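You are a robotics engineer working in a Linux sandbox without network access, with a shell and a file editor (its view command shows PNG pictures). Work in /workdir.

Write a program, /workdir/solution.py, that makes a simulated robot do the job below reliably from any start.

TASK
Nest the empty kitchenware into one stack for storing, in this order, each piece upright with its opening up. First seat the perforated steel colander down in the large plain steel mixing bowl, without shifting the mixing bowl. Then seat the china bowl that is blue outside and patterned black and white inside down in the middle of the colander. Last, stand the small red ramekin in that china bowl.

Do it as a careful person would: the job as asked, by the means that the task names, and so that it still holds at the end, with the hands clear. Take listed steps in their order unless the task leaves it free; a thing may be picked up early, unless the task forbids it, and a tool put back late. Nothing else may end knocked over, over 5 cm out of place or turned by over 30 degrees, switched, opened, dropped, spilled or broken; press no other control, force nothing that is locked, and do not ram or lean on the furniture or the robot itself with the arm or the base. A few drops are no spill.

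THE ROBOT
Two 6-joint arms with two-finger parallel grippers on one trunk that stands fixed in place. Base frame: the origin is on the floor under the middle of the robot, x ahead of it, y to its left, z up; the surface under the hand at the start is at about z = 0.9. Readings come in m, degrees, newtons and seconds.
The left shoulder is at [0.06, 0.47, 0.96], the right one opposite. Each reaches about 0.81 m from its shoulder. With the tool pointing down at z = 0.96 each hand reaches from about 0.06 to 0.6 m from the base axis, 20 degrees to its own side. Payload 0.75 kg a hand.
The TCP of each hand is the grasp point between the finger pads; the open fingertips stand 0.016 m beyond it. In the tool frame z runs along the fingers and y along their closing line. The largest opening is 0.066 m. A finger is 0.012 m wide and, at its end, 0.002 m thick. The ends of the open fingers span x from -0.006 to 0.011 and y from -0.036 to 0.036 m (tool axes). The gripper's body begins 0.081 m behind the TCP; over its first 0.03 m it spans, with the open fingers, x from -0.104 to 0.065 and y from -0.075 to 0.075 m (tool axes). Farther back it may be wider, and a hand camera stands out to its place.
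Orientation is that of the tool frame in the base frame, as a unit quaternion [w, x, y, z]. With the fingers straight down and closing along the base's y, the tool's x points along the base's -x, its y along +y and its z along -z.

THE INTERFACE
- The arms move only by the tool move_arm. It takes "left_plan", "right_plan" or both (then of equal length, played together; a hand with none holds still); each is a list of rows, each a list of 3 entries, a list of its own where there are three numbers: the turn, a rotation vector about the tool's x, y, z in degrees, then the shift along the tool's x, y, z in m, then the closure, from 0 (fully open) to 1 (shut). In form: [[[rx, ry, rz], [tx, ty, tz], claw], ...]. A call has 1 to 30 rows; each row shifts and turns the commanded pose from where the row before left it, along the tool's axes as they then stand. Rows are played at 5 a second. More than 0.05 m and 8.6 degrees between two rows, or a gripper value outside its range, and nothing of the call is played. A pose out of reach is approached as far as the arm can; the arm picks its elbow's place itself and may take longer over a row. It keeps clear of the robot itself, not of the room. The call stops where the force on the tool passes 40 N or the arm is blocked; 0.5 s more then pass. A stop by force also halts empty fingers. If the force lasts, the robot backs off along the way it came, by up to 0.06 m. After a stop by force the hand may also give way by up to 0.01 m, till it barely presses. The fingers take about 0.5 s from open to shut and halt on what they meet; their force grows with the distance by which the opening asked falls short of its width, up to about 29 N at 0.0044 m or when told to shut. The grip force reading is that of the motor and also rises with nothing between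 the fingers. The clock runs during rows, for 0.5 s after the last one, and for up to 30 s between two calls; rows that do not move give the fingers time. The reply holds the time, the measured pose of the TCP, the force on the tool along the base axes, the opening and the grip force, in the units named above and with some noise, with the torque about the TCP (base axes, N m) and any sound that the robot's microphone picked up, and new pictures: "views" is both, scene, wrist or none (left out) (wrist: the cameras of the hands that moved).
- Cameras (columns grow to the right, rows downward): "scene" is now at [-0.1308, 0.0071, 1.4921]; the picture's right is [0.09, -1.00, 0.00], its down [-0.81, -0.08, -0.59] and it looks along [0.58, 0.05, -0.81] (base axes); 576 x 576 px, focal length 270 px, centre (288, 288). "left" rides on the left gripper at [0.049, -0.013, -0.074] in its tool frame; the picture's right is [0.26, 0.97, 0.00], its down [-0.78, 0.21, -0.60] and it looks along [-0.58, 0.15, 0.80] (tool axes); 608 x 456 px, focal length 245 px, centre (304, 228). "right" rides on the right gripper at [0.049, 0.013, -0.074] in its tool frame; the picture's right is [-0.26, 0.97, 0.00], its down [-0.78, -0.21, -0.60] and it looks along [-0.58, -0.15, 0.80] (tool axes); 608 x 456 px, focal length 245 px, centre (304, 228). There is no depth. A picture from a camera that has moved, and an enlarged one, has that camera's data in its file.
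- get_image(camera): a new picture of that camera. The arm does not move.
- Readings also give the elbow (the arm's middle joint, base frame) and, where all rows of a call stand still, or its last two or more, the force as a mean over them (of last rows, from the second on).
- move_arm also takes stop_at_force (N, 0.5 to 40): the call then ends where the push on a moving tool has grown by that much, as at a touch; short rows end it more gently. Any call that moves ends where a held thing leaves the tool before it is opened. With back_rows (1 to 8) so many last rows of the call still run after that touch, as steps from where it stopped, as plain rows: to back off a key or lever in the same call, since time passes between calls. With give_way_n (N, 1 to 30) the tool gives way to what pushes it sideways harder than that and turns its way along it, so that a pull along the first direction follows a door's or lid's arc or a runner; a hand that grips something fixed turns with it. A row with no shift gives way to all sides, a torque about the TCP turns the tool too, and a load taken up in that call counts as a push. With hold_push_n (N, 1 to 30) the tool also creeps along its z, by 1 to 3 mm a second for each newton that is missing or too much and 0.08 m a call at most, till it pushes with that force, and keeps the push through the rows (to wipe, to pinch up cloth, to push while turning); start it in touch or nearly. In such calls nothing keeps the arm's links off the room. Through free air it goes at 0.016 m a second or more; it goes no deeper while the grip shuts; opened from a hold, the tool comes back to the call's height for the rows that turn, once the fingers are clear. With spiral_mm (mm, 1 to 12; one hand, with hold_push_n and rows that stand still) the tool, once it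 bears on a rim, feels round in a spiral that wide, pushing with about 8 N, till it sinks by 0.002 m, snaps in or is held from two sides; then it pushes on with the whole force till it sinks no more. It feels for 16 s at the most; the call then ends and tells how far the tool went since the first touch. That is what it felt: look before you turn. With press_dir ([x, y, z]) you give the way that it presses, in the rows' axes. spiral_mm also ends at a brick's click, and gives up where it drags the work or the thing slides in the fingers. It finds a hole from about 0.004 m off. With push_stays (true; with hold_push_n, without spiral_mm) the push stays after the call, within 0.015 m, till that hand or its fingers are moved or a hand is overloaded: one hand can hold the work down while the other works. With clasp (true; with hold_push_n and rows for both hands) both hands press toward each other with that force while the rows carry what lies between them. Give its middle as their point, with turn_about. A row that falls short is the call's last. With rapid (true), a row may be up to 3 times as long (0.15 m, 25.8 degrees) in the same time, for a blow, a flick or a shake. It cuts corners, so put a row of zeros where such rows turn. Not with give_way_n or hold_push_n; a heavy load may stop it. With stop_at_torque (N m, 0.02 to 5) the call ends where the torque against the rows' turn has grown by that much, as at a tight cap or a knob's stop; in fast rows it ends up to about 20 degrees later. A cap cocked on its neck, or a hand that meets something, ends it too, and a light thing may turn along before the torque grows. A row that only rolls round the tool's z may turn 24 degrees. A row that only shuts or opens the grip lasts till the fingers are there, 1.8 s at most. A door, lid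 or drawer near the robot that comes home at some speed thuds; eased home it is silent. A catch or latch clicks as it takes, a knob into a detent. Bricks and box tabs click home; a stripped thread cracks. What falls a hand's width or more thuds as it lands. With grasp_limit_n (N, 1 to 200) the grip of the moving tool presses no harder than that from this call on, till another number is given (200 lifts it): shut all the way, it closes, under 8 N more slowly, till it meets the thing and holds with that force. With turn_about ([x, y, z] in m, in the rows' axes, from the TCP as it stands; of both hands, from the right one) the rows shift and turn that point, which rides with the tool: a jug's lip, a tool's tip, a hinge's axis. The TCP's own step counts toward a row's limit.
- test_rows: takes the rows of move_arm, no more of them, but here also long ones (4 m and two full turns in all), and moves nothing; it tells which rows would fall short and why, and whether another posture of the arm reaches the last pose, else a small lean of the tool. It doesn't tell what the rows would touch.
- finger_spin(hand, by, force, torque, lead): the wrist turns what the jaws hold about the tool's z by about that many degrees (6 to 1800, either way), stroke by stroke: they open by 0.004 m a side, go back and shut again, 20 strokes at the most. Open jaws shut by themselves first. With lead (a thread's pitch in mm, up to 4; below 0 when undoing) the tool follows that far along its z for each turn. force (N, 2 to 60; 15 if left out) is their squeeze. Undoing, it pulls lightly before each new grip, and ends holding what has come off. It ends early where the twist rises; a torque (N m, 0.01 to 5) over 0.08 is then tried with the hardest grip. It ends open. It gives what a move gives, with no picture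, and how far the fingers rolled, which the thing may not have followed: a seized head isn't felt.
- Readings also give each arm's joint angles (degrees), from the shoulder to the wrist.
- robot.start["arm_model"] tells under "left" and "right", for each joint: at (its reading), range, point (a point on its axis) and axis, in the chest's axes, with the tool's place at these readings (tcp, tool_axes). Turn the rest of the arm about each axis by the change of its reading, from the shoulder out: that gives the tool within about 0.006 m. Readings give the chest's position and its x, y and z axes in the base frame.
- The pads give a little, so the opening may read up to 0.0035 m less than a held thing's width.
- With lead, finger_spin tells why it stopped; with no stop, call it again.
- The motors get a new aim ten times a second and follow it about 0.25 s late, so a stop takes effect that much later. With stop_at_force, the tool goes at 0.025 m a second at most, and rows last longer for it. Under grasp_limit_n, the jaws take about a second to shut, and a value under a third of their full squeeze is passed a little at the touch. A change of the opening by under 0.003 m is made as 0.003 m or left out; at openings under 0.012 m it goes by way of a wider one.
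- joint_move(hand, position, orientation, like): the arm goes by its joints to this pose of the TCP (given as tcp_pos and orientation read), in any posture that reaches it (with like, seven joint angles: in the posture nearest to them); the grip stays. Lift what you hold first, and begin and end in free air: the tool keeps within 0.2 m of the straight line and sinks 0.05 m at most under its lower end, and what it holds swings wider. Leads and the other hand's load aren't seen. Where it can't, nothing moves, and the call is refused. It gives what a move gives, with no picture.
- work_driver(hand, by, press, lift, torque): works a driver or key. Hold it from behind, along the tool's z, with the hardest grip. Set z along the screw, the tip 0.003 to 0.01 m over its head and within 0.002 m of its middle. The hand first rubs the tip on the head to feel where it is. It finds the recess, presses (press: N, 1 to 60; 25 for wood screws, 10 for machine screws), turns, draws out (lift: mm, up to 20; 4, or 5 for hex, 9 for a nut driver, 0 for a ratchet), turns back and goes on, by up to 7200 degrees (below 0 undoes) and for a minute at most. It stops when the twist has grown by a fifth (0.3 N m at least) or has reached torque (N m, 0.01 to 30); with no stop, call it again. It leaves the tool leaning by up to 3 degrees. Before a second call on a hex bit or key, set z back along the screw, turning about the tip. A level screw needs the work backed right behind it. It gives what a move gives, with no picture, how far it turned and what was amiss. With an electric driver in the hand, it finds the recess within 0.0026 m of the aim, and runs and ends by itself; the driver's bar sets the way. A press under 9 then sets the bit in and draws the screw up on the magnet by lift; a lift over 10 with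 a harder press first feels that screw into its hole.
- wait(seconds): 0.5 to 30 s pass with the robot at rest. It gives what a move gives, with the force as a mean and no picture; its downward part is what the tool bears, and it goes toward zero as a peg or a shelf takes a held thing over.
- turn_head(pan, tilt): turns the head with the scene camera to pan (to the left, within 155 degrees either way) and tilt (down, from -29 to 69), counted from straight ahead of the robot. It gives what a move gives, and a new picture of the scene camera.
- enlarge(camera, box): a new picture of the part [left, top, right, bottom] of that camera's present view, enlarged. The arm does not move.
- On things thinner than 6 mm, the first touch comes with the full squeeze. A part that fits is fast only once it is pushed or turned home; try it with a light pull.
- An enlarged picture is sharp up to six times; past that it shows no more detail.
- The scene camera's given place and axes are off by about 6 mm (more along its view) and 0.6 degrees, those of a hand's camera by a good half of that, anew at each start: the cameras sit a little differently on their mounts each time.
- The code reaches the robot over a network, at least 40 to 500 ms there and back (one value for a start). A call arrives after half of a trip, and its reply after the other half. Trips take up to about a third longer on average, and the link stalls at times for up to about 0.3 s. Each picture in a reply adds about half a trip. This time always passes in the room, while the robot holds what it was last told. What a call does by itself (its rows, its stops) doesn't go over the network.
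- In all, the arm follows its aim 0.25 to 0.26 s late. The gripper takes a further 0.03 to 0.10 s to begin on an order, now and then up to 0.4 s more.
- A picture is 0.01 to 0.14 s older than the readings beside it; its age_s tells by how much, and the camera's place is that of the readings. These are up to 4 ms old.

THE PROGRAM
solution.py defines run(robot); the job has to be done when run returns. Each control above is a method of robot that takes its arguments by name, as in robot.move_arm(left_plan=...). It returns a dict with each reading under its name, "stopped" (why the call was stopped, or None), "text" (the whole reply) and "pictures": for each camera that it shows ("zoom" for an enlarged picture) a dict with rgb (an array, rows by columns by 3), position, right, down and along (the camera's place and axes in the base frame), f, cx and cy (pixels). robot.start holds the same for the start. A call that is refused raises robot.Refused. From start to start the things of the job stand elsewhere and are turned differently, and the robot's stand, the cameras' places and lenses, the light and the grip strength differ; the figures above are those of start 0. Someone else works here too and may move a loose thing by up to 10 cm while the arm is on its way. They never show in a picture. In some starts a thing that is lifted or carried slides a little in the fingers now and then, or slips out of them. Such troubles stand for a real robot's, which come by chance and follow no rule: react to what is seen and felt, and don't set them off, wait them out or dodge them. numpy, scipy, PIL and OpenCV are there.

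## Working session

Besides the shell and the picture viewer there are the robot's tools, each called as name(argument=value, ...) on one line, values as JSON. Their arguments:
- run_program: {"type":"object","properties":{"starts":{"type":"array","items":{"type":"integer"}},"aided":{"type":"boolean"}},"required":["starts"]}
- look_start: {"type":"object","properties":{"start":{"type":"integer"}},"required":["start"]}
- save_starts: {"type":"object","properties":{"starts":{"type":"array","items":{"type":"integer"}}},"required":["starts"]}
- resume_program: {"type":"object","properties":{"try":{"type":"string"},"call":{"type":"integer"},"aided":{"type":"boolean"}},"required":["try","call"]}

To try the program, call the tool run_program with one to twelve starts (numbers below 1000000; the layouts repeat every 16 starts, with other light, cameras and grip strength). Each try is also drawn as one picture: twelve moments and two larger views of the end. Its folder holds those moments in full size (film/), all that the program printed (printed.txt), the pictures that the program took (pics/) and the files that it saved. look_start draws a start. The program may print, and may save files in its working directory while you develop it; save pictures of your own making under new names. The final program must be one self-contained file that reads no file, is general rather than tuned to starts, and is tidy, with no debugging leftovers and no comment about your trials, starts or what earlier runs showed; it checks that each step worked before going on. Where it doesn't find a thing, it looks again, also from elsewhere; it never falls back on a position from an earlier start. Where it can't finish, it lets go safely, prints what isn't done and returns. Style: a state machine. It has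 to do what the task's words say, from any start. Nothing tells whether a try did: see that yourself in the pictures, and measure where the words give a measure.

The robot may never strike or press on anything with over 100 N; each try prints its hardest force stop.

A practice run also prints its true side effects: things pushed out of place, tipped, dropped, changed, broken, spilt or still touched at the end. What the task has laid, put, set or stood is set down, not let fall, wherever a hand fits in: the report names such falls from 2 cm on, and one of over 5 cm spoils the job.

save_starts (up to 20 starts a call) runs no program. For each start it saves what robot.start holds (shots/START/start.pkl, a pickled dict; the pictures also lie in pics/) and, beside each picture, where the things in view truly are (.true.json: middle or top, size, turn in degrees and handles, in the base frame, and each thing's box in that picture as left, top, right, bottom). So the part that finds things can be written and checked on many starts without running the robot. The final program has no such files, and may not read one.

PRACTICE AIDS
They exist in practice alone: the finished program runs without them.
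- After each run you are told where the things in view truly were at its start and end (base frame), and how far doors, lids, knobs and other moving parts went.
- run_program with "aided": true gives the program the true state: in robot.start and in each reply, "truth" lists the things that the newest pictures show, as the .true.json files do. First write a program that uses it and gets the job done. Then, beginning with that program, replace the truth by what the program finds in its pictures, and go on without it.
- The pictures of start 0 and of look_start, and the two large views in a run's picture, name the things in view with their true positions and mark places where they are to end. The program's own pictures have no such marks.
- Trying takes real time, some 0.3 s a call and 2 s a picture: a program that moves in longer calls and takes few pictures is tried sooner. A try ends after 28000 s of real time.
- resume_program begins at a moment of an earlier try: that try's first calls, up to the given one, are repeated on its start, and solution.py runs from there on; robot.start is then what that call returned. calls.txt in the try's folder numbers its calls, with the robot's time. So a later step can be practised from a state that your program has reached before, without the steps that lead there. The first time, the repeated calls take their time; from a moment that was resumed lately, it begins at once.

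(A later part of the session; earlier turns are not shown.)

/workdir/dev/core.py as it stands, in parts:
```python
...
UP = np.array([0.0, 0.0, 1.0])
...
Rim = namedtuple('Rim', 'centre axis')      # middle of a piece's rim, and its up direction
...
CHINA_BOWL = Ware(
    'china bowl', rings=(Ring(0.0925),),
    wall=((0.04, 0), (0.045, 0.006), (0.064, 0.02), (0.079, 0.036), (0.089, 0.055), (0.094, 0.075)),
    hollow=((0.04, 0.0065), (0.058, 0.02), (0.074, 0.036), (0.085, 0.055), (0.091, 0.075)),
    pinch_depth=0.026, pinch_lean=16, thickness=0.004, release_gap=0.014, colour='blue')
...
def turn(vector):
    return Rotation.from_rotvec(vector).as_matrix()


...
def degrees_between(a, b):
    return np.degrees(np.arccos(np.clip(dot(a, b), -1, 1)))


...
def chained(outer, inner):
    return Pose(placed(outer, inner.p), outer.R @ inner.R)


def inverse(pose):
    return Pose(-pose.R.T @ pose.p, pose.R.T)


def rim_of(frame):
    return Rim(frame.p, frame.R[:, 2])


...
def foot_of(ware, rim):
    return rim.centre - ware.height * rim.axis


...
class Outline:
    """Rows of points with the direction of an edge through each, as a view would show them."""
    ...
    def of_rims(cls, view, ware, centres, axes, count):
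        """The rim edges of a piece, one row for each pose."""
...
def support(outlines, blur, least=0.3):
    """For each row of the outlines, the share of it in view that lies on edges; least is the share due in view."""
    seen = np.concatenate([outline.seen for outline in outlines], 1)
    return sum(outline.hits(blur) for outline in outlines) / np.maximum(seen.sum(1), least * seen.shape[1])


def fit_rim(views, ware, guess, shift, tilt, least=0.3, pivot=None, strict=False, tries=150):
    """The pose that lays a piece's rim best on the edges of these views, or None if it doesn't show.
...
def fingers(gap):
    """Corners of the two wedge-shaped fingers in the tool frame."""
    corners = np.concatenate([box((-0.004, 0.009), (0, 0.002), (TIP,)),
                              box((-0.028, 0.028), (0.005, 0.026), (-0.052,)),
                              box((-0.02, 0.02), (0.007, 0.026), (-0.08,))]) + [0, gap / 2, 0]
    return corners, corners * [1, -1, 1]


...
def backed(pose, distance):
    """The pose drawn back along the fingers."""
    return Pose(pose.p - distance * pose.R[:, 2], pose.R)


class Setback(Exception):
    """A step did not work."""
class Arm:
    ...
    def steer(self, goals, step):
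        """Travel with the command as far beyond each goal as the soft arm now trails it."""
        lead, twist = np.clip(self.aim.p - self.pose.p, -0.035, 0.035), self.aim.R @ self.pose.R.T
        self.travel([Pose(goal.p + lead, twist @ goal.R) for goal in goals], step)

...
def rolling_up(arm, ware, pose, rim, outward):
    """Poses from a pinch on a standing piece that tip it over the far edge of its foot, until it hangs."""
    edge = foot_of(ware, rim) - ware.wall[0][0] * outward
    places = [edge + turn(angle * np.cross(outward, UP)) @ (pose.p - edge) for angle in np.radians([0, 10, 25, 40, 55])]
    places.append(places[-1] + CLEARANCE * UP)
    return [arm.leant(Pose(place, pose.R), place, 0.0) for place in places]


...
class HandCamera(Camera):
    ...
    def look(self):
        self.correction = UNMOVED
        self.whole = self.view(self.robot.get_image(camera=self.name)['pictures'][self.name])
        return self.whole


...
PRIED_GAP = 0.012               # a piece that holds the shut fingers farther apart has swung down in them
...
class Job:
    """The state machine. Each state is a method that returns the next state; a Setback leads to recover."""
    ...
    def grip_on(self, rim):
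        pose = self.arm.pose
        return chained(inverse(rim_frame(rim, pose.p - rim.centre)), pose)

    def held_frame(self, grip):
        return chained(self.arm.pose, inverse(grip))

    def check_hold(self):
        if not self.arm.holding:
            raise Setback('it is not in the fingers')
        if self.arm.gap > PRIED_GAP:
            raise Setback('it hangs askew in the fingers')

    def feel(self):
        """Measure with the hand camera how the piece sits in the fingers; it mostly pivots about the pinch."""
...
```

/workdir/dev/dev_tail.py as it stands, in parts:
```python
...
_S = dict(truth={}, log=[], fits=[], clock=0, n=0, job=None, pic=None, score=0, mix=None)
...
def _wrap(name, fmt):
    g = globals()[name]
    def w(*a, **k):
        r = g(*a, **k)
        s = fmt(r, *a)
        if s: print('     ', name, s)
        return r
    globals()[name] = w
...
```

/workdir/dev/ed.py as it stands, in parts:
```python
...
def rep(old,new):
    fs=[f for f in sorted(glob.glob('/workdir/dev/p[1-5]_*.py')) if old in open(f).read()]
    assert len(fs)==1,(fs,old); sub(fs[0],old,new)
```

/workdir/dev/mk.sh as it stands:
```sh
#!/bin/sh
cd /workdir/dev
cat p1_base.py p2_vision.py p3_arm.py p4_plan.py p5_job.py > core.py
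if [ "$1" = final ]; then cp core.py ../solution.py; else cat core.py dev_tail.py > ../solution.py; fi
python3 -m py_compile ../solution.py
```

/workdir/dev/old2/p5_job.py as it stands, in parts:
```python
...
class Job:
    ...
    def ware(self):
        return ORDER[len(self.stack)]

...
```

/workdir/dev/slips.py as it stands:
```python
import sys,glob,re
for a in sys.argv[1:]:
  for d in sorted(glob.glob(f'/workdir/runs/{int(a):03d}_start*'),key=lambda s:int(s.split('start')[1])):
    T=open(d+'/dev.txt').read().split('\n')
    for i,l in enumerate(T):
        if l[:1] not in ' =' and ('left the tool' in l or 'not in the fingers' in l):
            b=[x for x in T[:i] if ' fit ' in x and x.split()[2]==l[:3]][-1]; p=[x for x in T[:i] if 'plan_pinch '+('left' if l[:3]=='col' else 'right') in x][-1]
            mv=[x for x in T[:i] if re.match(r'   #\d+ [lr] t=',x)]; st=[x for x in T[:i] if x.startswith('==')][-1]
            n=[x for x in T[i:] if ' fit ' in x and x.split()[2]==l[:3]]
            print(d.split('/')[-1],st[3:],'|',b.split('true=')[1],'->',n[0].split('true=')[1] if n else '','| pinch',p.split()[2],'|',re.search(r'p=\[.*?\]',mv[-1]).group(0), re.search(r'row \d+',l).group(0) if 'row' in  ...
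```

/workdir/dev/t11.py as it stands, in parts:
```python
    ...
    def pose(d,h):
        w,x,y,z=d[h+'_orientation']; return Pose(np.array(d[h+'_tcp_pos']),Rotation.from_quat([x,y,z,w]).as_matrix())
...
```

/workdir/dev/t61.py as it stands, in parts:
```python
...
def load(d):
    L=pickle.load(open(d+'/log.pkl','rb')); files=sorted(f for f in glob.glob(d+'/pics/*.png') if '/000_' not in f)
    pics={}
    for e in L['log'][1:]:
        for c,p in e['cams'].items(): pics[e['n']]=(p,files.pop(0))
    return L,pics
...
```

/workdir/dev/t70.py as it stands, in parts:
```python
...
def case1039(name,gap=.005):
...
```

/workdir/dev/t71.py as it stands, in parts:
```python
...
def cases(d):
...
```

```bash
cd /workdir/dev && cat > t72.py <<'E'
import pickle,numpy as np
np.set_printoptions(precision=2,suppress=True,linewidth=200)
R=pickle.load(open('/tmp/feel2.pkl','rb'))
for w in('colander','china bowl','ramekin'):
    Q=[r for r in R if r['ware']==w]; print('=====',w,len(Q))
    for k in('snug','sag'):
        P=lambda f:np.percentile([f(r['res'][k]) for r in Q],[0,5,50,95,100])
        print(k,'s',P(lambda x:x['s']),'hits',P(lambda x:x['hits']),'droop',P(lambda x:x['n'][0]).round(),'depth',P(lambda x:x['n'][2]).round())
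    Q=[r for r in Q if r['res']['sag']['n'][0]>12]; print('drooping fits',len(Q))
    for r in sorted(Q,key=lambda r:-r['res']['sag']['s'])[:9]:
        print(r['run'],r['n'],r['state'],'true',r['true'],'gap',r['gap'],*[f"| {k} {x['s']:.2f} {x['hits']:.2f} t{x['tilt']:.0f} {np.array(x['n']).round()}" for k,x in r['res'].items() if k!='wide'])
    print('truth far from snug:')
    for r in R:
        if r['ware']==w and r['true'] is not None and abs(r['true']-r['res']['snug']['tilt'])>12:
            print(r['run'],r['n'],r['state'],'true',r['true'],'gap',r['gap'],*[f"| {k} {x['s']:.2f} {x['hits']:.2f} t{x['tilt']:.0f} {np.array(x['n']).round()}" for k,x in r['res'].items() if k!='wide'])
E
python3 t72.py | cut -c1-200; grep -n "== lift colander" -A12 ../runs/043_start1032/dev.txt | head -30 | cut -c1-200; grep -n "== lift china" -A9 ../runs/041_start312/dev.txt | head -14 | cut -c1-200
```

```text
===== colander 149
snug s [0.37 0.46 0.67 0.81 0.92] hits [0.04 0.05 0.08 0.11 0.14] droop [-10.  -2.   2.   8.  12.] depth [16. 18. 23. 28. 31.]
sag s [0.24 0.33 0.59 0.76 0.82] hits [0.04 0.06 0.08 0.12 0.19] droop [-4. -2.  2. 31. 46.] depth [-7. -1. 10. 15. 17.]
drooping fits 21
012_start108 20 carry true 10 gap 0.0064 | snug 0.39 0.06 t3 [ 10.  -5.  23. 102.] | sag 0.62 0.19 t10 [ 21.  -1.   4. 109.]
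043_start1032 18 lift true 51 gap 0.0019 | snug 0.39 0.06 t10 [  5.  -8.  20. 104.] | sag 0.53 0.16 t47 [ 46.   0.  -5. 122.]
040_start311 19 lift true 5 gap 0.0042 | snug 0.68 0.07 t6 [  6.  -1.  18. 110.] | sag 0.41 0.08 t13 [ 12.  -4.  11. 111.]
012_start39 39 lift true 3 gap 0.0049 | snug 0.49 0.05 t4 [ -2.   5.  20. 106.] | sag 0.40 0.08 t14 [ 12.  -6.   9. 106.]
040_start309 17 lift true 8 gap 0.0039 | snug 0.45 0.05 t3 [ -2.   2.  25. 106.] | sag 0.34 0.10 t35 [ 34.  -6.  -2. 114.]
012_start110 32 lift true 10 gap 0.0038 | snug 0.49 0.05 t6 [ -2.   7.  23. 110.] | sag 0.34 0.09 t35 [ 33.  -8.  -4. 110.]
021_start110 34 carry true 7 gap 0.0043 | snug 0.38 0.04 t13 [ -1.   0.  27. 107.] | sag 0.34 0.09 t21 [ 30.  -8.   1. 114.]
012_start110 34 carry true 5 gap 0.0038 | snug 0.42 0.05 t11 [  0.   3.  24. 109.] | sag 0.34 0.09 t24 [ 33.  -6.  -4. 110.]
012_start105 19 carry true 6 gap 0.0032 | snug 0.56 0.06 t7 [ -1.  -2.  24. 106.] | sag 0.33 0.10 t28 [ 29.  -4.  -7. 103.]
truth far from snug:
043_start1032 18 lift true 51 gap 0.0019 | snug 0.39 0.06 t10 [  5.  -8.  20. 104.] | sag 0.53 0.16 t47 [ 46.   0.  -5. 122.]
===== china bowl 116
snug s [0.41 0.57 0.81 0.97 1.  ] hits [0.06 0.08 0.13 0.18 0.2 ] droop [-7. -2.  3.  7.  9.] depth [19. 22. 25. 29. 30.]
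sag s [0.36 0.43 0.79 0.92 0.97] hits [0.11 0.12 0.15 0.2  0.24] droop [-5. -3.  3. 25. 27.] depth [-1.  1.  9. 11. 12.]
drooping fits 21
022_start211 76 lift true 4 gap 0.0082 | snug 0.61 0.09 t4 [ 1. -2. 25. 88.] | sag 0.52 0.19 t23 [24.  4.  4. 90.]
012_start102 57 lift true 4 gap 0.008 | snug 0.68 0.11 t1 [ 1. -2. 24. 88.] | sag 0.51 0.18 t25 [25.  4.  3. 90.]
022_start203 59 carry true 2 gap 0.007 | snug 0.65 0.10 t2 [ 0. -2. 26. 88.] | sag 0.50 0.17 t27 [26.  7.  4. 90.]
015_start102 121 lift true 3 gap 0.0076 | snug 0.66 0.11 t4 [ 3. -3. 25. 87.] | sag 0.49 0.17 t26 [26.  2.  3. 90.]
025_start214 62 carry true 5 gap 0.0065 | snug 0.62 0.08 t1 [-2.  1. 24. 82.] | sag 0.48 0.15 t27 [25.  5.  0. 82.]
012_start107 53 lift true 2 gap 0.007 | snug 0.77 0.11 t1 [-1. -1. 25. 84.] | sag 0.47 0.16 t24 [23.  1.  1. 87.]
022_start203 57 lift true 2 gap 0.007 | snug 0.72 0.11 t1 [-1.  0. 26. 87.] | sag 0.47 0.17 t24 [23.  5.  2. 89.]
025_start214 60 lift true 6 gap 0.0065 | snug 0.64 0.09 t3 [-2.  1. 24. 82.] | sag 0.46 0.15 t24 [24.  2. -1. 84.]
022_start202 62 carry true 2 gap 0.0066 | snug 0.56 0.07 t2 [-1. -0. 26. 84.] | sag 0.46 0.15 t27 [25.  3.  1. 86.]
truth far from snug:
===== ramekin 108
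snug s [0.72 0.83 0.92 0.98 0.99] hits [0.17 0.2  0.27 0.3  0.34] droop [-6. -4. -0.  3.  8.] depth [ 5. 15. 20. 25. 29.]
sag s [0.39 0.5  0.8  0.97 0.98] hits [0.12 0.18 0.24 0.3  0.34] droop [-8. -3.  1. 20. 25.] depth [-7. -1. 11. 21. 26.]
drooping fits 28
022_start203 113 lift true 3 gap 0.0042 | snug 0.87 0.27 t1 [-3. -0. 19. 42.] | sag 0.73 0.22 t15 [13. -2. -3. 46.]
022_start206 95 carry true 25 gap 0.0046 | snug 0.88 0.27 t28 [-3. -1. 18. 40.] | sag 0.71 0.22 t14 [18.  2.  0. 43.]
025_start212 95 carry true 26 gap 0.0045 | snug 0.94 0.26 t28 [-4.  4. 19. 38.] | sag 0.70 0.23 t12 [18.  6. -1. 42.]
018_start1000 156 lift true 5 gap 0.0052 | snug 0.90 0.27 t3 [ 0.  2. 29. 40.] | sag 0.69 0.22 t17 [15.  2.  0. 44.]
022_start203 115 carry true 14 gap 0.0042 | snug 0.93 0.29 t14 [-1. -3. 21. 42.] | sag 0.69 0.21 t5 [17. -2.  2. 45.]
018_start1000 186 lift true 3 gap 0.0056 | snug 0.92 0.26 t0 [-2.  1. 27. 41.] | sag 0.66 0.20 t19 [17. -2.  8. 42.]
015_start102 194 lift true 3 gap 0.005 | snug 0.86 0.23 t4 [-4. -3. 24. 44.] | sag 0.64 0.20 t15 [14.  0.  5. 46.]
025_start214 94 lift true 6 gap 0.0054 | snug 0.93 0.26 t3 [ 0. -1. 25. 38.] | sag 0.64 0.20 t20 [18. -2.  2. 41.]
015_start104 82 lift true 4 gap 0.0055 | snug 0.96 0.28 t3 [ 2. -0. 24. 36.] | sag 0.63 0.20 t22 [20. -2.  2. 39.]
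truth far from snug:
28:== lift colander t=23.4
29-   #17 l t=27.1 p=[ 360.7  321.2 1180. ] lag=[-1.3  0.4 -2.4] F=23 gap=1.9 over=-71 
30-   #18 fit col l s=0.35 move=[ -0.7   0.3 -20.9] axis=[ 5.5 -8.8] err=[ 40.4 -62.2  69.4] true=[ 368.  296. 1037.] tilt 51
31-== carry colander t=27.1
32-      plan_seating side 0 tip 5 foot [0.  0.  9.1] now [  8.1 298.9 123.9] grip [r 111 d 23 [24.  1.]] read [r 111 d 20 [24.  1.]]
33-   #19 l t=31.2 p=[ 356.9  119.2 1181.1] lag=[24.9 76.8  1.6] F=16 gap=0.0 over=-19 stopped in row 11 (left hand): the held thing left the tool; the commanded pose is now the measured one
34-colander: a move ended early: stopped in row 11 (left hand): the held thing left the tool; the commanded pose is now the measured one
35-== recover colander t=31.2
36-   #20 l t=33.1 p=[ 357.1  119.  1180.8] lag=[ 0.2 -0.2 -0.3] F=14 gap=22.0 over=-33 
37-   #21 l t=34.9 p=[ 352.1  124.5 1194.3] lag=[-1.3  0.1 -1.5] F=21 gap=22.0 over=-26 
38-   #22 l t=36.8 p=[ 353.1  125.4 1194.8] lag=[-0.3  1.  -1. ] F=13 gap=34.0 over=-26 
39-   #23 l t=39.8 p=[ 304.3  469.8 1158.6] lag=[ 4.1 -0.4 -1.5] F=16 gap=34.0 over=-43 
40-   #24 r t=42.7 p=[ 296.9 -470.2 1163.1] lag=[-3.1 -0.4  3. ] F=8 gap=66.0 over=-43 
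--
67:== lift colander t=64.6
68-   #41 l t=68.3 p=[ 264.3  370.6 1181.2] lag=[-3.   4.1 -2.1] F=19 gap=3.1 over=-59 
69-   #42 fit col l s=0.72 move=[-2.5  2.6 -2.7] axis=[-1.4 -1.1] err=[ 6.  -2.6 -0.9] true=[ 304.  276. 1127.] tilt 5
70-== carry colander t=68.3
71-      plan_seating side 0 tip 5 foot [0.  0.  9.1] now [-81.5 339.  141.6] grip [r 108 d 24 [14. -2.]] read [r 108 d 20 [14. -2.]]
72-   #43 l t=73.3 p=[ 329.    39.4 1167.8] lag=[-1.6  3.5 -3.4] F=23 gap=3.4 over=-17 
73-   #44 fit col l s=0.63 move=[-2.7  0.4 -4.3] axis=[-4.5  9.4] err=[ 0.5 -3.5  1.4] true=[ 388.  -57. 1134.] tilt 7
74-== lower colander t=73.3
75-   #45 fit col sr s=0.70 move=[-2.9 -3.9  1.3] axis=[-1.7  6.3] err=[-5.2 -4.6 -1.3] true=[ 388.  -57. 1134.] tilt 7
76-   #45 fit mix sr s=0.79 move=[-0.3  0.   0.2] axis=[0. 0.] err=[-6.2 -5.3  0.7] true=[399. -59. 962.] tilt 0
77-      plan_seating side 0 tip 5 foot [0.  0.  9.1] now [ -8.4  -4.2 152. ] grip [r 108 d 25 [16. -0.]] read [r 110 d 30 [20.  2.]]
78-   #47 l t=77.4 p=[ 339.5   20.3 1097.5] lag=[-0.9  1.  -3.6] F=21 gap=3.5 over=-19 
79-   #48 fit col sr s=0.72 move=[-1.7 -0.9  1.1] axis=[ 0.6 -1.4] err=[-6.1 -4.8 -0.3] true=[ 401.  -68. 1049.] tilt 1
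87:== lift china bowl t=79.1
88-   #56 r t=82.8 p=[ 388.6 -468.  1139. ] lag=[-0.7 -2.7 -3.6] F=24 gap=8.5 over=-20 
89-   #57 fit chi r s=0.69 move=[ 2.7  3.9 -4.3] axis=[-0.1  2.9] err=[ 1.3 -0.5 -7.1] true=[ 389. -376. 1115.] tilt 2
90-== carry china bowl t=82.8
91-      plan_seating side 0 tip 11 foot [ 0.   0.  12.6] now [ -16.6 -317.4  131.1] grip [r 93 d 26 [19. 10.]] read [r 93 d 34 [19. 10.]]
92-   #58 r t=84.9 p=[ 404.1 -395.8 1133.9] lag=[ 4.5 -4.4 -7.7] F=16 gap=8.5 over=-46 
93-   #59 r t=88.0 p=[ 349.4 -146.6 1142.2] lag=[-1.3 -5.1  0.6] F=21 gap=21.1 over=-62 
94-   #60 r t=89.9 p=[ 349.3 -145.8 1143.6] lag=[-0.1  0.8  1.4] F=19 gap=30.6 over=-63 
95-   #61 r t=96.4 p=[ 349.9 -144.9 1144.2] lag=[0.5 1.7 2. ] F=12 gap=30.6 over=-63 
96-   #62 r t=98.1 p=[ 350.1 -144.9 1144.2] lag=[0.7 1.7 2. ] F=10 gap=20.7 over=-63 
--
133:== lift china bowl t=134.1
134-   #86 r t=138.1 p=[ 317.3 -464.  1135.5] lag=[ 4.6 -2.4 -5.4] F=14 gap=7.1 over=-16 
135-   #87 fit chi r s=0.82 move=[-2.9  1.7  3.7] axis=[-13.   -7.4] err=[-0.1 -3.5 -5.3] true=[ 318. -366. 1127.] tilt 19
```

```bash
cd /workdir/dev && mkdir -p old9 && cp p?_*.py old9/ && cat ed.py && python3 - <<'E'
from ed import rep
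rep('''def colour_match(view, ware, centres, axis=UP):''','''def fit_held(view, ware, frame, along):
    """The rim of a piece that was pinched in this rim frame, and the degrees by which it has sagged, if it has.

    A piece that slides along the fingers to their tips sags there. Its rim hardly moves near the pinch,
    which is all that a hand camera shows of a snug one, so both poses are tried.
    """
    def score(rim):
        return support([Outline.of_rims(view, ware, rim.centre[None], rim.axis[None], 180)], 1.2, 0.1)[0] if rim else 0

    pinch = frame.p + ware.radius * frame.R[:, 0]
    snug = (fit_rim([view], ware, rim_of(frame), 0.005, 6.0, least=0.1, pivot=pinch, tries=400)
            or fit_rim([view], ware, rim_of(frame), 0.008, 14.0, least=0.1, pivot=pinch, tries=400))
    tips, sinking = pinch + (ware.pinch_depth - 0.005) * along, turn(-np.radians(22) * frame.R[:, 1])
    guess = Rim(tips + sinking @ (frame.p - pinch), sinking @ frame.R[:, 2])
    sagged = fit_rim([view], ware, guess, 0.006, 8.0, least=0.1, pivot=tips, strict=True, tries=250)
    sag = degrees_between(sagged.axis, frame.R[:, 0]) - 90 if sagged else 0
    return (sagged, sag) if sag > 15 and score(sagged) > score(snug) else (snug, 0)


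def colour_match(view, ware, centres, axis=UP):''')
rep('''def rolling_up(arm, ware, pose, rim, outward):
    """Poses from a pinch on a standing piece that tip it over the far edge of its foot, until it hangs."""
    edge = foot_of(ware, rim) - ware.wall[0][0] * outward
    places = [edge + turn(angle * np.cross(outward, UP)) @ (pose.p - edge) for angle in np.radians([0, 10, 25, 40, 55])]
''','''def rolling_up(arm, ware, pose, rim, outward, sag):
    """Poses from a pinch on a standing piece that tip it over the far edge of its foot, until it hangs at this sag."""
    edge, angles = foot_of(ware, rim) - ware.wall[0][0] * outward, np.radians(np.linspace(0, sag, 5))
    places = [edge + turn(angle * np.cross(outward, UP)) @ (pose.p - edge) for angle in angles]
''')
rep('''PRIED_GAP = 0.012               # a piece that holds the shut fingers farther apart has swung down in them
''','''PRIED_GAP = 0.012               # a piece that holds the shut fingers farther apart has swung down in them
PRIED_SAG = 55                  # by so many degrees
MOST_SAG = 30                   # a piece that is over the stack already is lowered with up to this much
''')
rep('''        self.side = None            # the bearing of the pinch over the stack
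''','''        self.sag = 0                # by how many degrees the piece has swung down in the fingers
        self.side = None            # the bearing of the pinch over the stack
''')
rep('''    def feel(self):
        """Measure with the hand camera how the piece sits in the fingers; it mostly pivots about the pinch."""
        self.check_hold()
        view, frame = self.hand_cameras[self.arm].look(), self.held_frame(self.pinch.grip)
        pivot = frame.p + self.ware.radius * frame.R[:, 0]
        for shift, tilt in ((0.005, 6.0), (0.008, 14.0)):
            rim = fit_rim([view], self.ware, rim_of(frame), shift, tilt, least=0.1, pivot=pivot, tries=400)
            if rim:
                change = chained(inverse(self.grip), self.grip_on(rim))
                self.grip, self.read_grip = chained(self.grip, change), chained(self.read_grip, change)
                return
''','''    def feel(self, most_sag):
        """Measure with the hand camera how the piece sits in the fingers."""
        self.check_hold()
        view, frame = self.hand_cameras[self.arm].look(), self.held_frame(self.pinch.grip)
        rim, self.sag = fit_held(view, self.ware, frame, self.arm.pose.R[:, 2])
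        if self.sag > most_sag:
            raise Setback('it has sagged in the fingers')
        if rim:
            change = chained(inverse(self.grip), self.grip_on(rim))
            self.grip, self.read_grip = chained(self.grip, change), chained(self.read_grip, change)
''')
rep('''        if up[1:] and arm.gap > PRIED_GAP:      # it hangs lower, and has to be rolled onto its foot
''','''        sag = PRIED_SAG if arm.gap > PRIED_GAP else self.sag
        if up[1:] and sag:          # it hangs lower, and has to be rolled onto its foot
''')
rep("self.rim, self.pinch.outward)\n        if over:","self.rim, self.pinch.outward, sag)\n        if over:")
rep("        self.way_up, self.way_over = [self.arm.pose], []\n","        self.way_up, self.way_over, self.sag = [self.arm.pose], [], 0\n")
rep("""0.014)
        self.feel()
""","""0.014)
        self.feel(0)
""")
rep("""0.022)
        self.feel()
""","""0.022)
        self.feel(MOST_SAG)
""")
E
./mk.sh; cp solution_v4.py ../solution.py; diff solution_v4.py core.py | grep -c '^[<>]'
cat > t73.py <<'E'
from t71 import *
def do2(d):
    out=[]
    for f,w,v,tool,frame,fn,gap in cases(d):
        r,s=core.fit_held(v,w,frame,tool.R[:,2]); out.append((d.split('/')[-1],f['n'],f['state'],w.name,f['truth']['tilt'] if f['truth'] else None,bool(r),round(float(s))))
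    return out
if __name__=='__main__':
    for name in('073','075'):
        v,tool,frame=case1039(name); print(name,core.fit_held(v,CHINA_BOWL,frame,tool.R[:,2])[1])
    ds=[d for p in('007','008','009','010','011','012','015','018','020','021','022','025','028','029','039','040','041','043','045') for d in sorted(glob.glob(f'../runs/{p}_*'))]
    with mp.Pool() as p: R=sum(p.map(do2,ds,1),[])
    print(len(R))
    for r in R:
        if r[-1] or not r[-2]: print(r)
E
time python3 t73.py
```

```text
import glob
def sub(fn, old, new):
    s=open(fn).read(); assert s.count(old)==1,(fn,s.count(old),old); open(fn,'w').write(s.replace(old,new))
def rep(old,new):
    fs=[f for f in sorted(glob.glob('/workdir/dev/p[1-5]_*.py')) if old in open(f).read()]
    assert len(fs)==1,(fs,old); sub(fs[0],old,new)
58
073 22.363577936451705
075 24.94223227871187
696
('009_start34', 53, 'carry', 'china bowl', 32, True, 29)
('010_start29', 52, 'carry', 'china bowl', 31, True, 42)
('012_start108', 20, 'carry', 'colander', 10, True, 21)
('043_start1032', 18, 'lift', 'colander', 51, True, 46)
real	2m1.269s
user	3m55.735s
sys	0m3.042s
```

```bash
cd /workdir/runs && for r in 009_start34 010_start29; do echo "#### $r"; cat $r/printed.txt | tail -5; grep -n "== lift china" -A22 $r/dev.txt | head -28 | cut -c1-210; grep END $r/dev.txt; done; echo "#### 012_108"; grep -n "== lift col" -A12 012_start108/dev.txt | head -14 | cut -c1-210; cd ../dev; python3 slips.py 7 8 9 10 11 12 15 18 21 22 25 43 | cut -c1-190
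```

```text
#### 009_start34
china bowl: it does not show over the stack
china bowl: a move was stopped: stopped in row 1 (right hand): the held thing left the tool; the commanded pose is now the measured one
All pieces are nested.

72:== lift china bowl t=79.1
73-   #50 r t=83.2 p=[ 290.6 -321.  1144.7] lag=[ 0.1 -2.4 -8.2] F=15 gap=7.0 over=-152 
74-   #51 fit chi r s=0.73 move=[-3.4 -0.2 -1.5] axis=[2.3 0.3] err=[-4.6 -3.2  2. ] true=[ 366. -270. 1112.] tilt 2
75-== carry china bowl t=83.2
76-      plan_seating side -30 tip 11 foot [ 0.   0.  10.4] now [ -95.5 -323.1  128.8] grip [r 86 d 24 [16. 25.]] read [r 86 d 22 [16. 25.]]
77-   #52 r t=88.3 p=[ 373.1   13.  1133.4] lag=[ -0.2  -0.3 -13.7] F=21 gap=5.3 over=-16 
78-   #53 fit chi r s=0.67 move=[-2.   0.2  2.5] axis=[-8.  -2.4] err=[21.3  3.7 94. ] true=[ 437.   42. 1026.] tilt 32
79-== lower china bowl t=88.3
80-   #54 fit chi sl s=0.30 FAIL move=[19.6  2.9 11.8] axis=[-4.1 -4.5] err=[ 26.6  -0.1 158.5] true=[449.  50. 971.] tilt 1
81-   #54 fit chi sl s=0.35 FAIL move=[ 33.1 -34.1  -4.6] axis=[-2.8 -0.1] err=[ 39.2 -39.8 141.9] true=[449.  50. 971.] tilt 1
82-china bowl: it does not show over the stack
83-== recover china bowl t=88.3
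84-== put_back china bowl t=88.3
85-   #56 r t=91.3 p=[ 374.3   14.8 1133.9] lag=[  0.1   3.5 -12.9] F=18 gap=0.0 over=-16 stopped in row 1 (right hand): the held thing left the tool; the commanded pose is now the measured one
86-china bowl: a move was stopped: stopped in row 1 (right hand): the held thing left the tool; the commanded pose is now the measured one
87-== recover china bowl t=91.3
88-   #57 r t=93.8 p=[ 374.8   14.5 1133.6] lag=[ 0.5 -0.3 -0.3] F=8 gap=14.1 over=-18 
89-   #58 r t=96.2 p=[ 370.2   -4.4 1155.3] lag=[  2.5   4.  -16.5] F=7 gap=14.1 over=-12 
90-   #59 r t=97.6 p=[ 369.2   -5.9 1173.8] lag=[  1.5   3.6 -11. ] F=30 gap=14.1 over=-18 
91-   #60 r t=101.2 p=[ 303.6 -473.9 1159.8] lag=[ 3.7 -4.  -0.1] F=16 gap=14.1 over=-123 
92-   #61 l t=104.0 p=[ 297.5  469.3 1166.3] lag=[-2.4 -0.8  6.4] F=6 gap=33.8 over=-123 
93-== locate china bowl t=104.0
94-   #63 fit chi s s=0.89 move=[-55.9  48.6  37.8] axis=[-0.7  0.4] err=[ 275.6 -591.7    4.3] true=[449.  50. 971.] tilt 1
 END mixing bowl [0.45, 0.05, 0.962] tilt 0 [0.9, 1.025]
 END colander [0.45, 0.05, 0.974] tilt 1 [0.908, 1.041]
 END china bowl [0.449, 0.05, 0.971] tilt 1 [0.931, 1.011]
 END ramekin [0.448, 0.05, 0.963] tilt 1 [0.938, 0.987]
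#### 010_start29
china bowl: no hand reaches it
china bowl: no hand reaches it
china bowl: no hand reaches it
Not done: nesting the china bowl, the ramekin.

71:== lift china bowl t=71.3
72-   #49 r t=75.3 p=[ 386.8 -424.4 1135. ] lag=[-0.5 -2.6 -6.4] F=18 gap=2.2 over=-90 
73-   #50 fit chi r s=0.88 move=[-3.5 -1.4 -3.1] axis=[2.9 2.1] err=[ 0.9 -7.6  4.3] true=[ 375. -330. 1099.] tilt 3
74-== carry china bowl t=75.3
75-      plan_seating side -30 tip 10 foot [0.  0.  5.8] now [ -20.1 -332.1  131.7] grip [r 88 d 24 [17. -3.]] read [r 88 d 30 [17. -3.]]
76-   #51 r t=80.5 p=[ 312.   -43.5 1131.2] lag=[-0.8  0.8 -8.3] F=33 gap=5.9 over=-17 
77-   #52 fit chi r s=0.44 FAIL move=[  2.4   0.2 -23.1] axis=[10.  0.] err=[ 22.   12.1 100.9] true=[368. -22. 987.] tilt 31
78-   #52 fit chi r s=0.54 move=[-16.7   2.2 -17.8] axis=[ 1.7 13.9] err=[  8.2   5.  106.8] true=[368. -22. 987.] tilt 31
79-== lower china bowl t=80.5
80-   #53 fit chi sl s=0.27 FAIL move=[ 34.  -18.2  10.2] axis=[ 2.8 12.2] err=[ 35.7 -13.6 126.8] true=[374. -19. 983.] tilt 19
81-   #53 fit chi sl s=0.43 FAIL move=[ -5.5  10.9 -72.9] axis=[-7.9  0.6] err=[ 3.2 23.1 43.2] true=[374. -19. 983.] tilt 19
82-china bowl: it does not show over the stack
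83-== recover china bowl t=80.5
84-== put_back china bowl t=80.5
85-   #55 r t=83.1 p=[ 313.1  -43.2 1133.3] lag=[ 2.4  5.9 -8.6] F=12 gap=0.0 over=-56 stopped in row 1 (right hand): the held thing left the tool; the commanded pose is now the measured one
86-china bowl: a move was stopped: stopped in row 1 (right hand): the held thing left the tool; the commanded pose is now the measured one
87-== recover china bowl t=83.1
88-   #56 r t=85.0 p=[ 313.   -43.3 1133.5] lag=[-0.1 -0.1  0.2] F=10 gap=14.0 over=-17 
89-   #57 r t=87.4 p=[ 300.1  -47.8 1170.7] lag=[ 0.7  0.7 -5.8] F=14 gap=14.0 over=-3 
90-   #58 r t=88.9 p=[ 299.7  -46.2 1180.3] lag=[ 1.2  3.9 -9.7] F=26 gap=14.0 over=-17 
91-   #59 r t=92.2 p=[ 303.  -471.  1156.9] lag=[ 2.9 -1.  -2.8] F=10 gap=14.0 over=-123 
92-   #60 l t=95.1 p=[ 298.2  469.4 1160.5] lag=[-1.9 -0.6  0.8] F=6 gap=34.4 over=-123 
93-== locate china bowl t=95.1
 END mixing bowl [0.4, 0.0, 0.962] tilt 0 [0.9, 1.025]
 END colander [0.4, -0.001, 0.974] tilt 3 [0.905, 1.044]
 END china bowl [0.374, -0.019, 0.983] tilt 19 [0.913, 1.053]
 END ramekin [0.568, -0.256, 0.923] tilt 0 [0.9, 0.946]
#### 012_108
23:== lift colander t=23.6
24-   #17 l t=27.5 p=[ 397.8  370.2 1176.6] lag=[-0.8  1.2 -2.7] F=23 gap=4.6 over=-66 
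25-   #18 fit col l s=0.74 move=[ -1.9   0.4 -24.7] axis=[ 8.  -9.2] err=[-16.1  -7.    7.5] true=[ 459.  291. 1092.] tilt 11
26-== carry colander t=27.5
27-      plan_seating side 0 tip 5 foot [0.  0.  9.1] now [-22.5 291.9 120.4] grip [r 111 d 22 [25.  2.]] read [r 111 d 22 [25.  2.]]
28-   #19 l t=32.2 p=[ 382.4   88.1 1171.2] lag=[-1.3 -0.1 -9.1] F=28 gap=6.4 over=-18 
29-   #20 fit col l s=0.37 move=[ -0.6  -1.9 -20.3] axis=[0.1 2.7] err=[ -8.8 -13.3  32.7] true=[ 460.   15. 1088.] tilt 10
30-== lower colander t=32.2
31-   #21 fit col sr s=0.76 move=[ 23.5   5.4 -36.1] axis=[ 6.4 -7.5] err=[ 7.7  4.3 -1.9] true=[ 460.   14. 1088.] tilt 10
32-   #21 fit mix sr s=0.84 move=[-0.2 -0.1  0.2] axis=[ 0. -0.] err=[6.5 2.  0.7] true=[450.   0. 962.] tilt 0
33-      plan_seating side 0 tip 5 foot [0.  0.  9.1] now [  3.9  24.5 105.9] grip [r 109 d 23 [23.  5.]] read [r 123 d 10 [35. -3.]]
34-   #23 l t=36.9 p=[ 388.4   82.4 1085.3] lag=[  2.4  -4.8 -25.8] F=24 gap=6.4 over=-79 
35-   #24 fit col sr s=0.72 move=[-2.2 -0.2 -1.3] axis=[ 4.4 -6.3] err=[ 7.6  2.2 -0.8] true=[ 453.   -6. 1006.] tilt 8
007_start6 lift ramekin t=113.9 | [ 668. -308.  923.] tilt 0 -> [ 616. -241.  923.] tilt 0 | pinch 145 | p=[ 631.5 -290.9 1092.3] row 16
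007_start8 grasp ramekin t=133.0 | [ 644. -270.  923.] tilt 0 -> [ 731. -311.  923.] tilt 0 | pinch 174 | p=[ 600.  -272.6  931.4] 
008_start22 lift colander t=29.4 | [410. 180. 962.] tilt 0 -> [271. 291. 962.] tilt 0 | pinch 140 | p=[ 318.6  259.2 1166.6] row 13
008_start22 lift ramekin t=201.5 | [ 668. -308.  923.] tilt 0 -> [ 527. -270.  923.] tilt 0 | pinch 155 | p=[ 551.9 -318.  1099.1] row 16
008_start22 lift ramekin t=245.1 | [ 527. -270.  923.] tilt 0 -> [ 502. -291.  923.] tilt 0 | pinch -132 | p=[ 500.3 -319.4 1019.8] row 8
008_start22 carry ramekin t=462.5 | [ 503. -300. 1095.] tilt 3 ->  | pinch -148 | p=[ 445.8 -265.5 1139.5] row 5
009_start17 lift colander t=21.0 | [410. 230. 962.] tilt 0 -> [149. 237. 919.] tilt 53 | pinch 144 | p=[ 316.1  305.7 1165.5] row 13
009_start17 grasp colander t=159.2 | [149. 235. 919.] tilt 53 -> [149. 235. 919.] tilt 53 | pinch 174 | p=[ 492.9  664.6 1013. ] 
009_start17 grasp colander t=188.5 | [149. 235. 919.] tilt 53 -> [149. 235. 919.] tilt 53 | pinch 174 | p=[ 492.   664.3 1011. ] 
009_start21 lift ramekin t=114.8 | [ 603. -296.  923.] tilt 0 -> [ 523. -306.  923.] tilt 0 | pinch -162 | p=[ 537.7 -321.  1051.5] row 11
009_start29 lift china bowl t=69.1 | [ 379. -328.  937.] tilt 0 -> [ 257. -372.  937.] tilt 0 | pinch -156 | p=[ 299.8 -371.6 1122.6] row 13
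009_start29 lift ramekin t=156.8 | [ 568. -256.  923.] tilt 0 -> [ 552. -265.  923.] tilt 0 | pinch -157 | p=[ 532.5 -275.9 1023.5] row 8
009_start34 put_back china bowl t=88.3 | [449.  50. 971.] tilt 1 -> [449.  50. 971.] tilt 1 | pinch -148 | p=[ 374.3   14.8 1133.9] row 1
009_start54 grasp china bowl t=71.3 | [ 368. -430.  937.] tilt 0 -> [ 393. -381.  937.] tilt 0 | pinch -172 | p=[ 275.1 -450.2  955.1] 
010_start6 grasp china bowl t=72.4 | [ 368. -430.  937.] tilt 0 -> [ 377. -380.  937.] tilt 0 | pinch -98 | p=[ 341.3 -516.3  957.1] 
010_start29 put_back china bowl t=80.5 | [374. -19. 983.] tilt 19 -> [374. -19. 983.] tilt 19 | pinch -86 | p=[ 313.1  -43.2 1133.3] row 1
011_start17 grasp china bowl t=71.1 | [ 350. -428.  938.] tilt 0 -> [ 408. -382.  937.] tilt 0 | pinch -99 | p=[ 329.  -525.   971.5] 
011_start22 lift ramekin t=178.4 | [ 668. -308.  923.] tilt 0 -> [ 657. -316.  923.] tilt 0 | pinch 155 | p=[ 613.  -301.7  977.9] row 6
011_start39 grasp colander t=21.8 | [460. 230. 962.] tilt 0 -> [499. 142. 962.] tilt 0 | pinch 120 | p=[ 401.2  329.3 1012.6] 
011_start72 lower china bowl t=87.7 | [ 388.  -60. 1092.] tilt 4 -> [403. -51. 971.] tilt 3 | pinch -88 | p=[ 351.4 -102.2 1095.7] row 7
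012_start39 grasp colander t=21.6 | [460. 230. 962.] tilt 0 -> [539. 179. 962.] tilt 0 | pinch 120 | p=[ 401.5  329.  1009.7] 
012_start106 grasp colander t=20.1 | [410. 230. 962.] tilt 0 -> [463. 219. 962.] tilt 0 | pinch 120 | p=[ 353.8  327.4 1007.5] 
012_start109 grasp china bowl t=74.5 | [ 379. -328.  937.] tilt 0 -> [ 346. -383.  937.] tilt 0 | pinch -87 | p=[ 385.2 -420.3  956.7] 
015_start100 grasp colander t=17.3 | [424. 349. 962.] tilt 0 -> [507. 370. 962.] tilt 0 | pinch 102 | p=[393.6 470.7 995.1] 
015_start102 lift colander t=109.2 | [402. 184. 962.] tilt 0 -> [313. 331. 962.] tilt 0 | pinch 119 | p=[ 338.1  284.4 1170.2] row 14
018_start1000 grasp china bowl t=74.9 | [ 390. -369.  937.] tilt 0 -> [ 342. -331.  937.] tilt 0 | pinch -89 | p=[ 388.2 -466.1  961.9] 
021_start110 grasp china bowl t=100.5 | [ 444. -284.  937.] tilt 0 -> [ 456. -364.  937.] tilt 0 | pinch -93 | p=[ 443.2 -372.3  956.3] 
021_start110 lift china bowl t=135.9 | [ 456. -364.  937.] tilt 0 -> [ 446. -435.  937.] tilt 0 | pinch -99 | p=[ 417.8 -462.4 1078.7] row 11
021_start110 lift ramekin t=311.0 | [ 647. -232.  923.] tilt 0 -> [ 610. -227.  923.] tilt 0 | pinch 158 | p=[ 578.2 -225.8 1022.6] row 9
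021_start110 lift ramekin t=351.1 | [ 610. -227.  923.] tilt 0 -> [ 521. -223.  923.] tilt 0 | pinch 179 | p=[ 542.4 -236.8 1039.5] row 11
022_start200 lift colander t=20.3 | [410. 230. 962.] tilt 0 -> [433. 378. 985.] tilt 60 | pinch 120 | p=[ 365.6  328.8 1169.5] row 13
022_start202 lift ramekin t=144.6 | [ 643. -227.  923.] tilt 0 -> [ 475. -293.  923.] tilt 0 | pinch -157 | p=[ 490.  -286.8 1121.3] row 19
022_start202 lift ramekin t=184.9 | [ 475. -293.  923.] tilt 0 -> [ 395. -315.  923.] tilt 0 | pinch -156 | p=[ 432.9 -307.2 1044.4] row 9
022_start202 lift ramekin t=221.8 | [ 395. -315.  923.] tilt 0 -> [ 381. -381.  923.] tilt 0 | pinch -99 | p=[ 383.8 -358.1 1066. ] row 11
022_start203 grasp ramekin t=130.2 | [ 614. -273.  923.] tilt 0 -> [ 670. -344.  923.] tilt 0 | pinch -160 | p=[ 574.8 -283.8  946.7] 
022_start204 lift ramekin t=134.1 | [ 696. -283.  923.] tilt 0 -> [ 652. -293.  923.] tilt 0 | pinch -165 | p=[ 600.7 -309.1 1007.7] row 9
022_start205 put_back china bowl t=115.2 | [ 378. -417.  937.] tilt 0 -> [ 385. -499.  937.] tilt 0 | pinch -95 | p=[ 365.1 -510.3 1048.2] row 4
022_start205 lift china bowl t=149.8 | [ 385. -499.  937.] tilt 0 -> [ 351. -545.  937.] tilt 0 | pinch -120 | p=[ 334.3 -581.7 1082.5] row 11
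022_start208 lift ramekin t=124.7 | [ 607. -244.  923.] tilt 0 -> [ 594. -241.  923.] tilt 0 | pinch -163 | p=[ 547.1 -264.3 1004.4] row 7
022_start211 grasp china bowl t=91.6 | [ 337. -354.  937.] tilt 0 -> [ 394. -339.  937.] tilt 0 | pinch -89 | p=[ 335.5 -432.5  979.9] 
025_start215 carry china bowl t=113.2 | [ 400. -507. 1091.] tilt 3 -> [ 391. -152.  982.] tilt 17 | pinch -110 | p=[ 364.5 -202.2 1142.4] row 21
025_start217 carry colander t=24.3 | [ 404.  287. 1115.] tilt 6 -> [352. 289. 962.] tilt 0 | pinch 121 | p=[ 370.2  276.7 1175.2] row 6
025_start217 lift china bowl t=104.1 | [ 331. -352.  937.] tilt 0 -> [ 330. -424.  937.] tilt 0 | pinch -88 | p=[ 332.8 -440.  1128.7] row 14
025_start219 lift ramekin t=122.1 | [ 614. -273.  923.] tilt 0 -> [ 601. -283.  923.] tilt 0 | pinch -160 | p=[ 560.9 -293.7  990.8] row 7
025_start219 lower ramekin t=167.5 | [399.  -2. 963.] tilt 3 -> [399.  -2. 963.] tilt 3 | pinch -161 | p=[ 370.7  -35.8 1031. ] row 1
025_start221 grasp china bowl t=68.8 | [ 379. -328.  937.] tilt 0 -> [ 429. -296.  937.] tilt 0 | pinch -90 | p=[ 384.  -421.7  960. ] 
025_start222 lift colander t=23.4 | [510. 280. 962.] tilt 0 -> [493. 316. 962.] tilt 0 | pinch 122 | p=[ 457.5  371.7 1127.6] row 10
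025_start223 lift china bowl t=76.8 | [ 298. -351.  937.] tilt 0 -> [ 296. -405.  937.] tilt 0 | pinch -88 | p=[ 300.8 -426.8 1097.8] row 10
025_start223 lift china bowl t=109.9 | [ 296. -405.  937.] tilt 0 -> [ 301. -454.  937.] tilt 0 | pinch -89 | p=[ 304.  -478.6 1087.6] row 10
043_start1032 carry colander t=27.1 | [ 368.  296. 1037.] tilt 51 -> [307. 270. 962.] tilt 0 | pinch 119 | p=[ 356.9  119.2 1181.1] row 11
```

```bash
cd /workdir/dev && cat > exp_sag.py <<'E'

_grasp = Job.grasp
def _g2(self):
    if _S.get('did' + self.ware.name): return _grasp(self)
    _S['did' + self.ware.name] = True
    deep = self.arm.pose
    keep = np.random.default_rng().uniform(*_KEEP[self.ware.name])
    self.arm.steer([backed(deep, self.ware.pinch_depth - keep)], 0.005)
    print('SHALLOW', self.ware.name, round(self.ware.pinch_depth * 1000 - np.linalg.norm(self.arm.pose.p - deep.p) * 1000, 1))
    r = _grasp(self); self.way_up[0] = deep
    return r
Job.grasp = _g2
_KEEP = {'colander': (.005, .011), 'china bowl': (.005, .010), 'ramekin': (.003, .006)}
_wrap('fit_held', lambda r, *a: f'SAG {r[1]:.0f}')
E
./mk.sh; cat core.py dev_tail.py exp_sag.py > ../solution.py; python3 -m py_compile ../solution.py
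```

```text
(no output)
```

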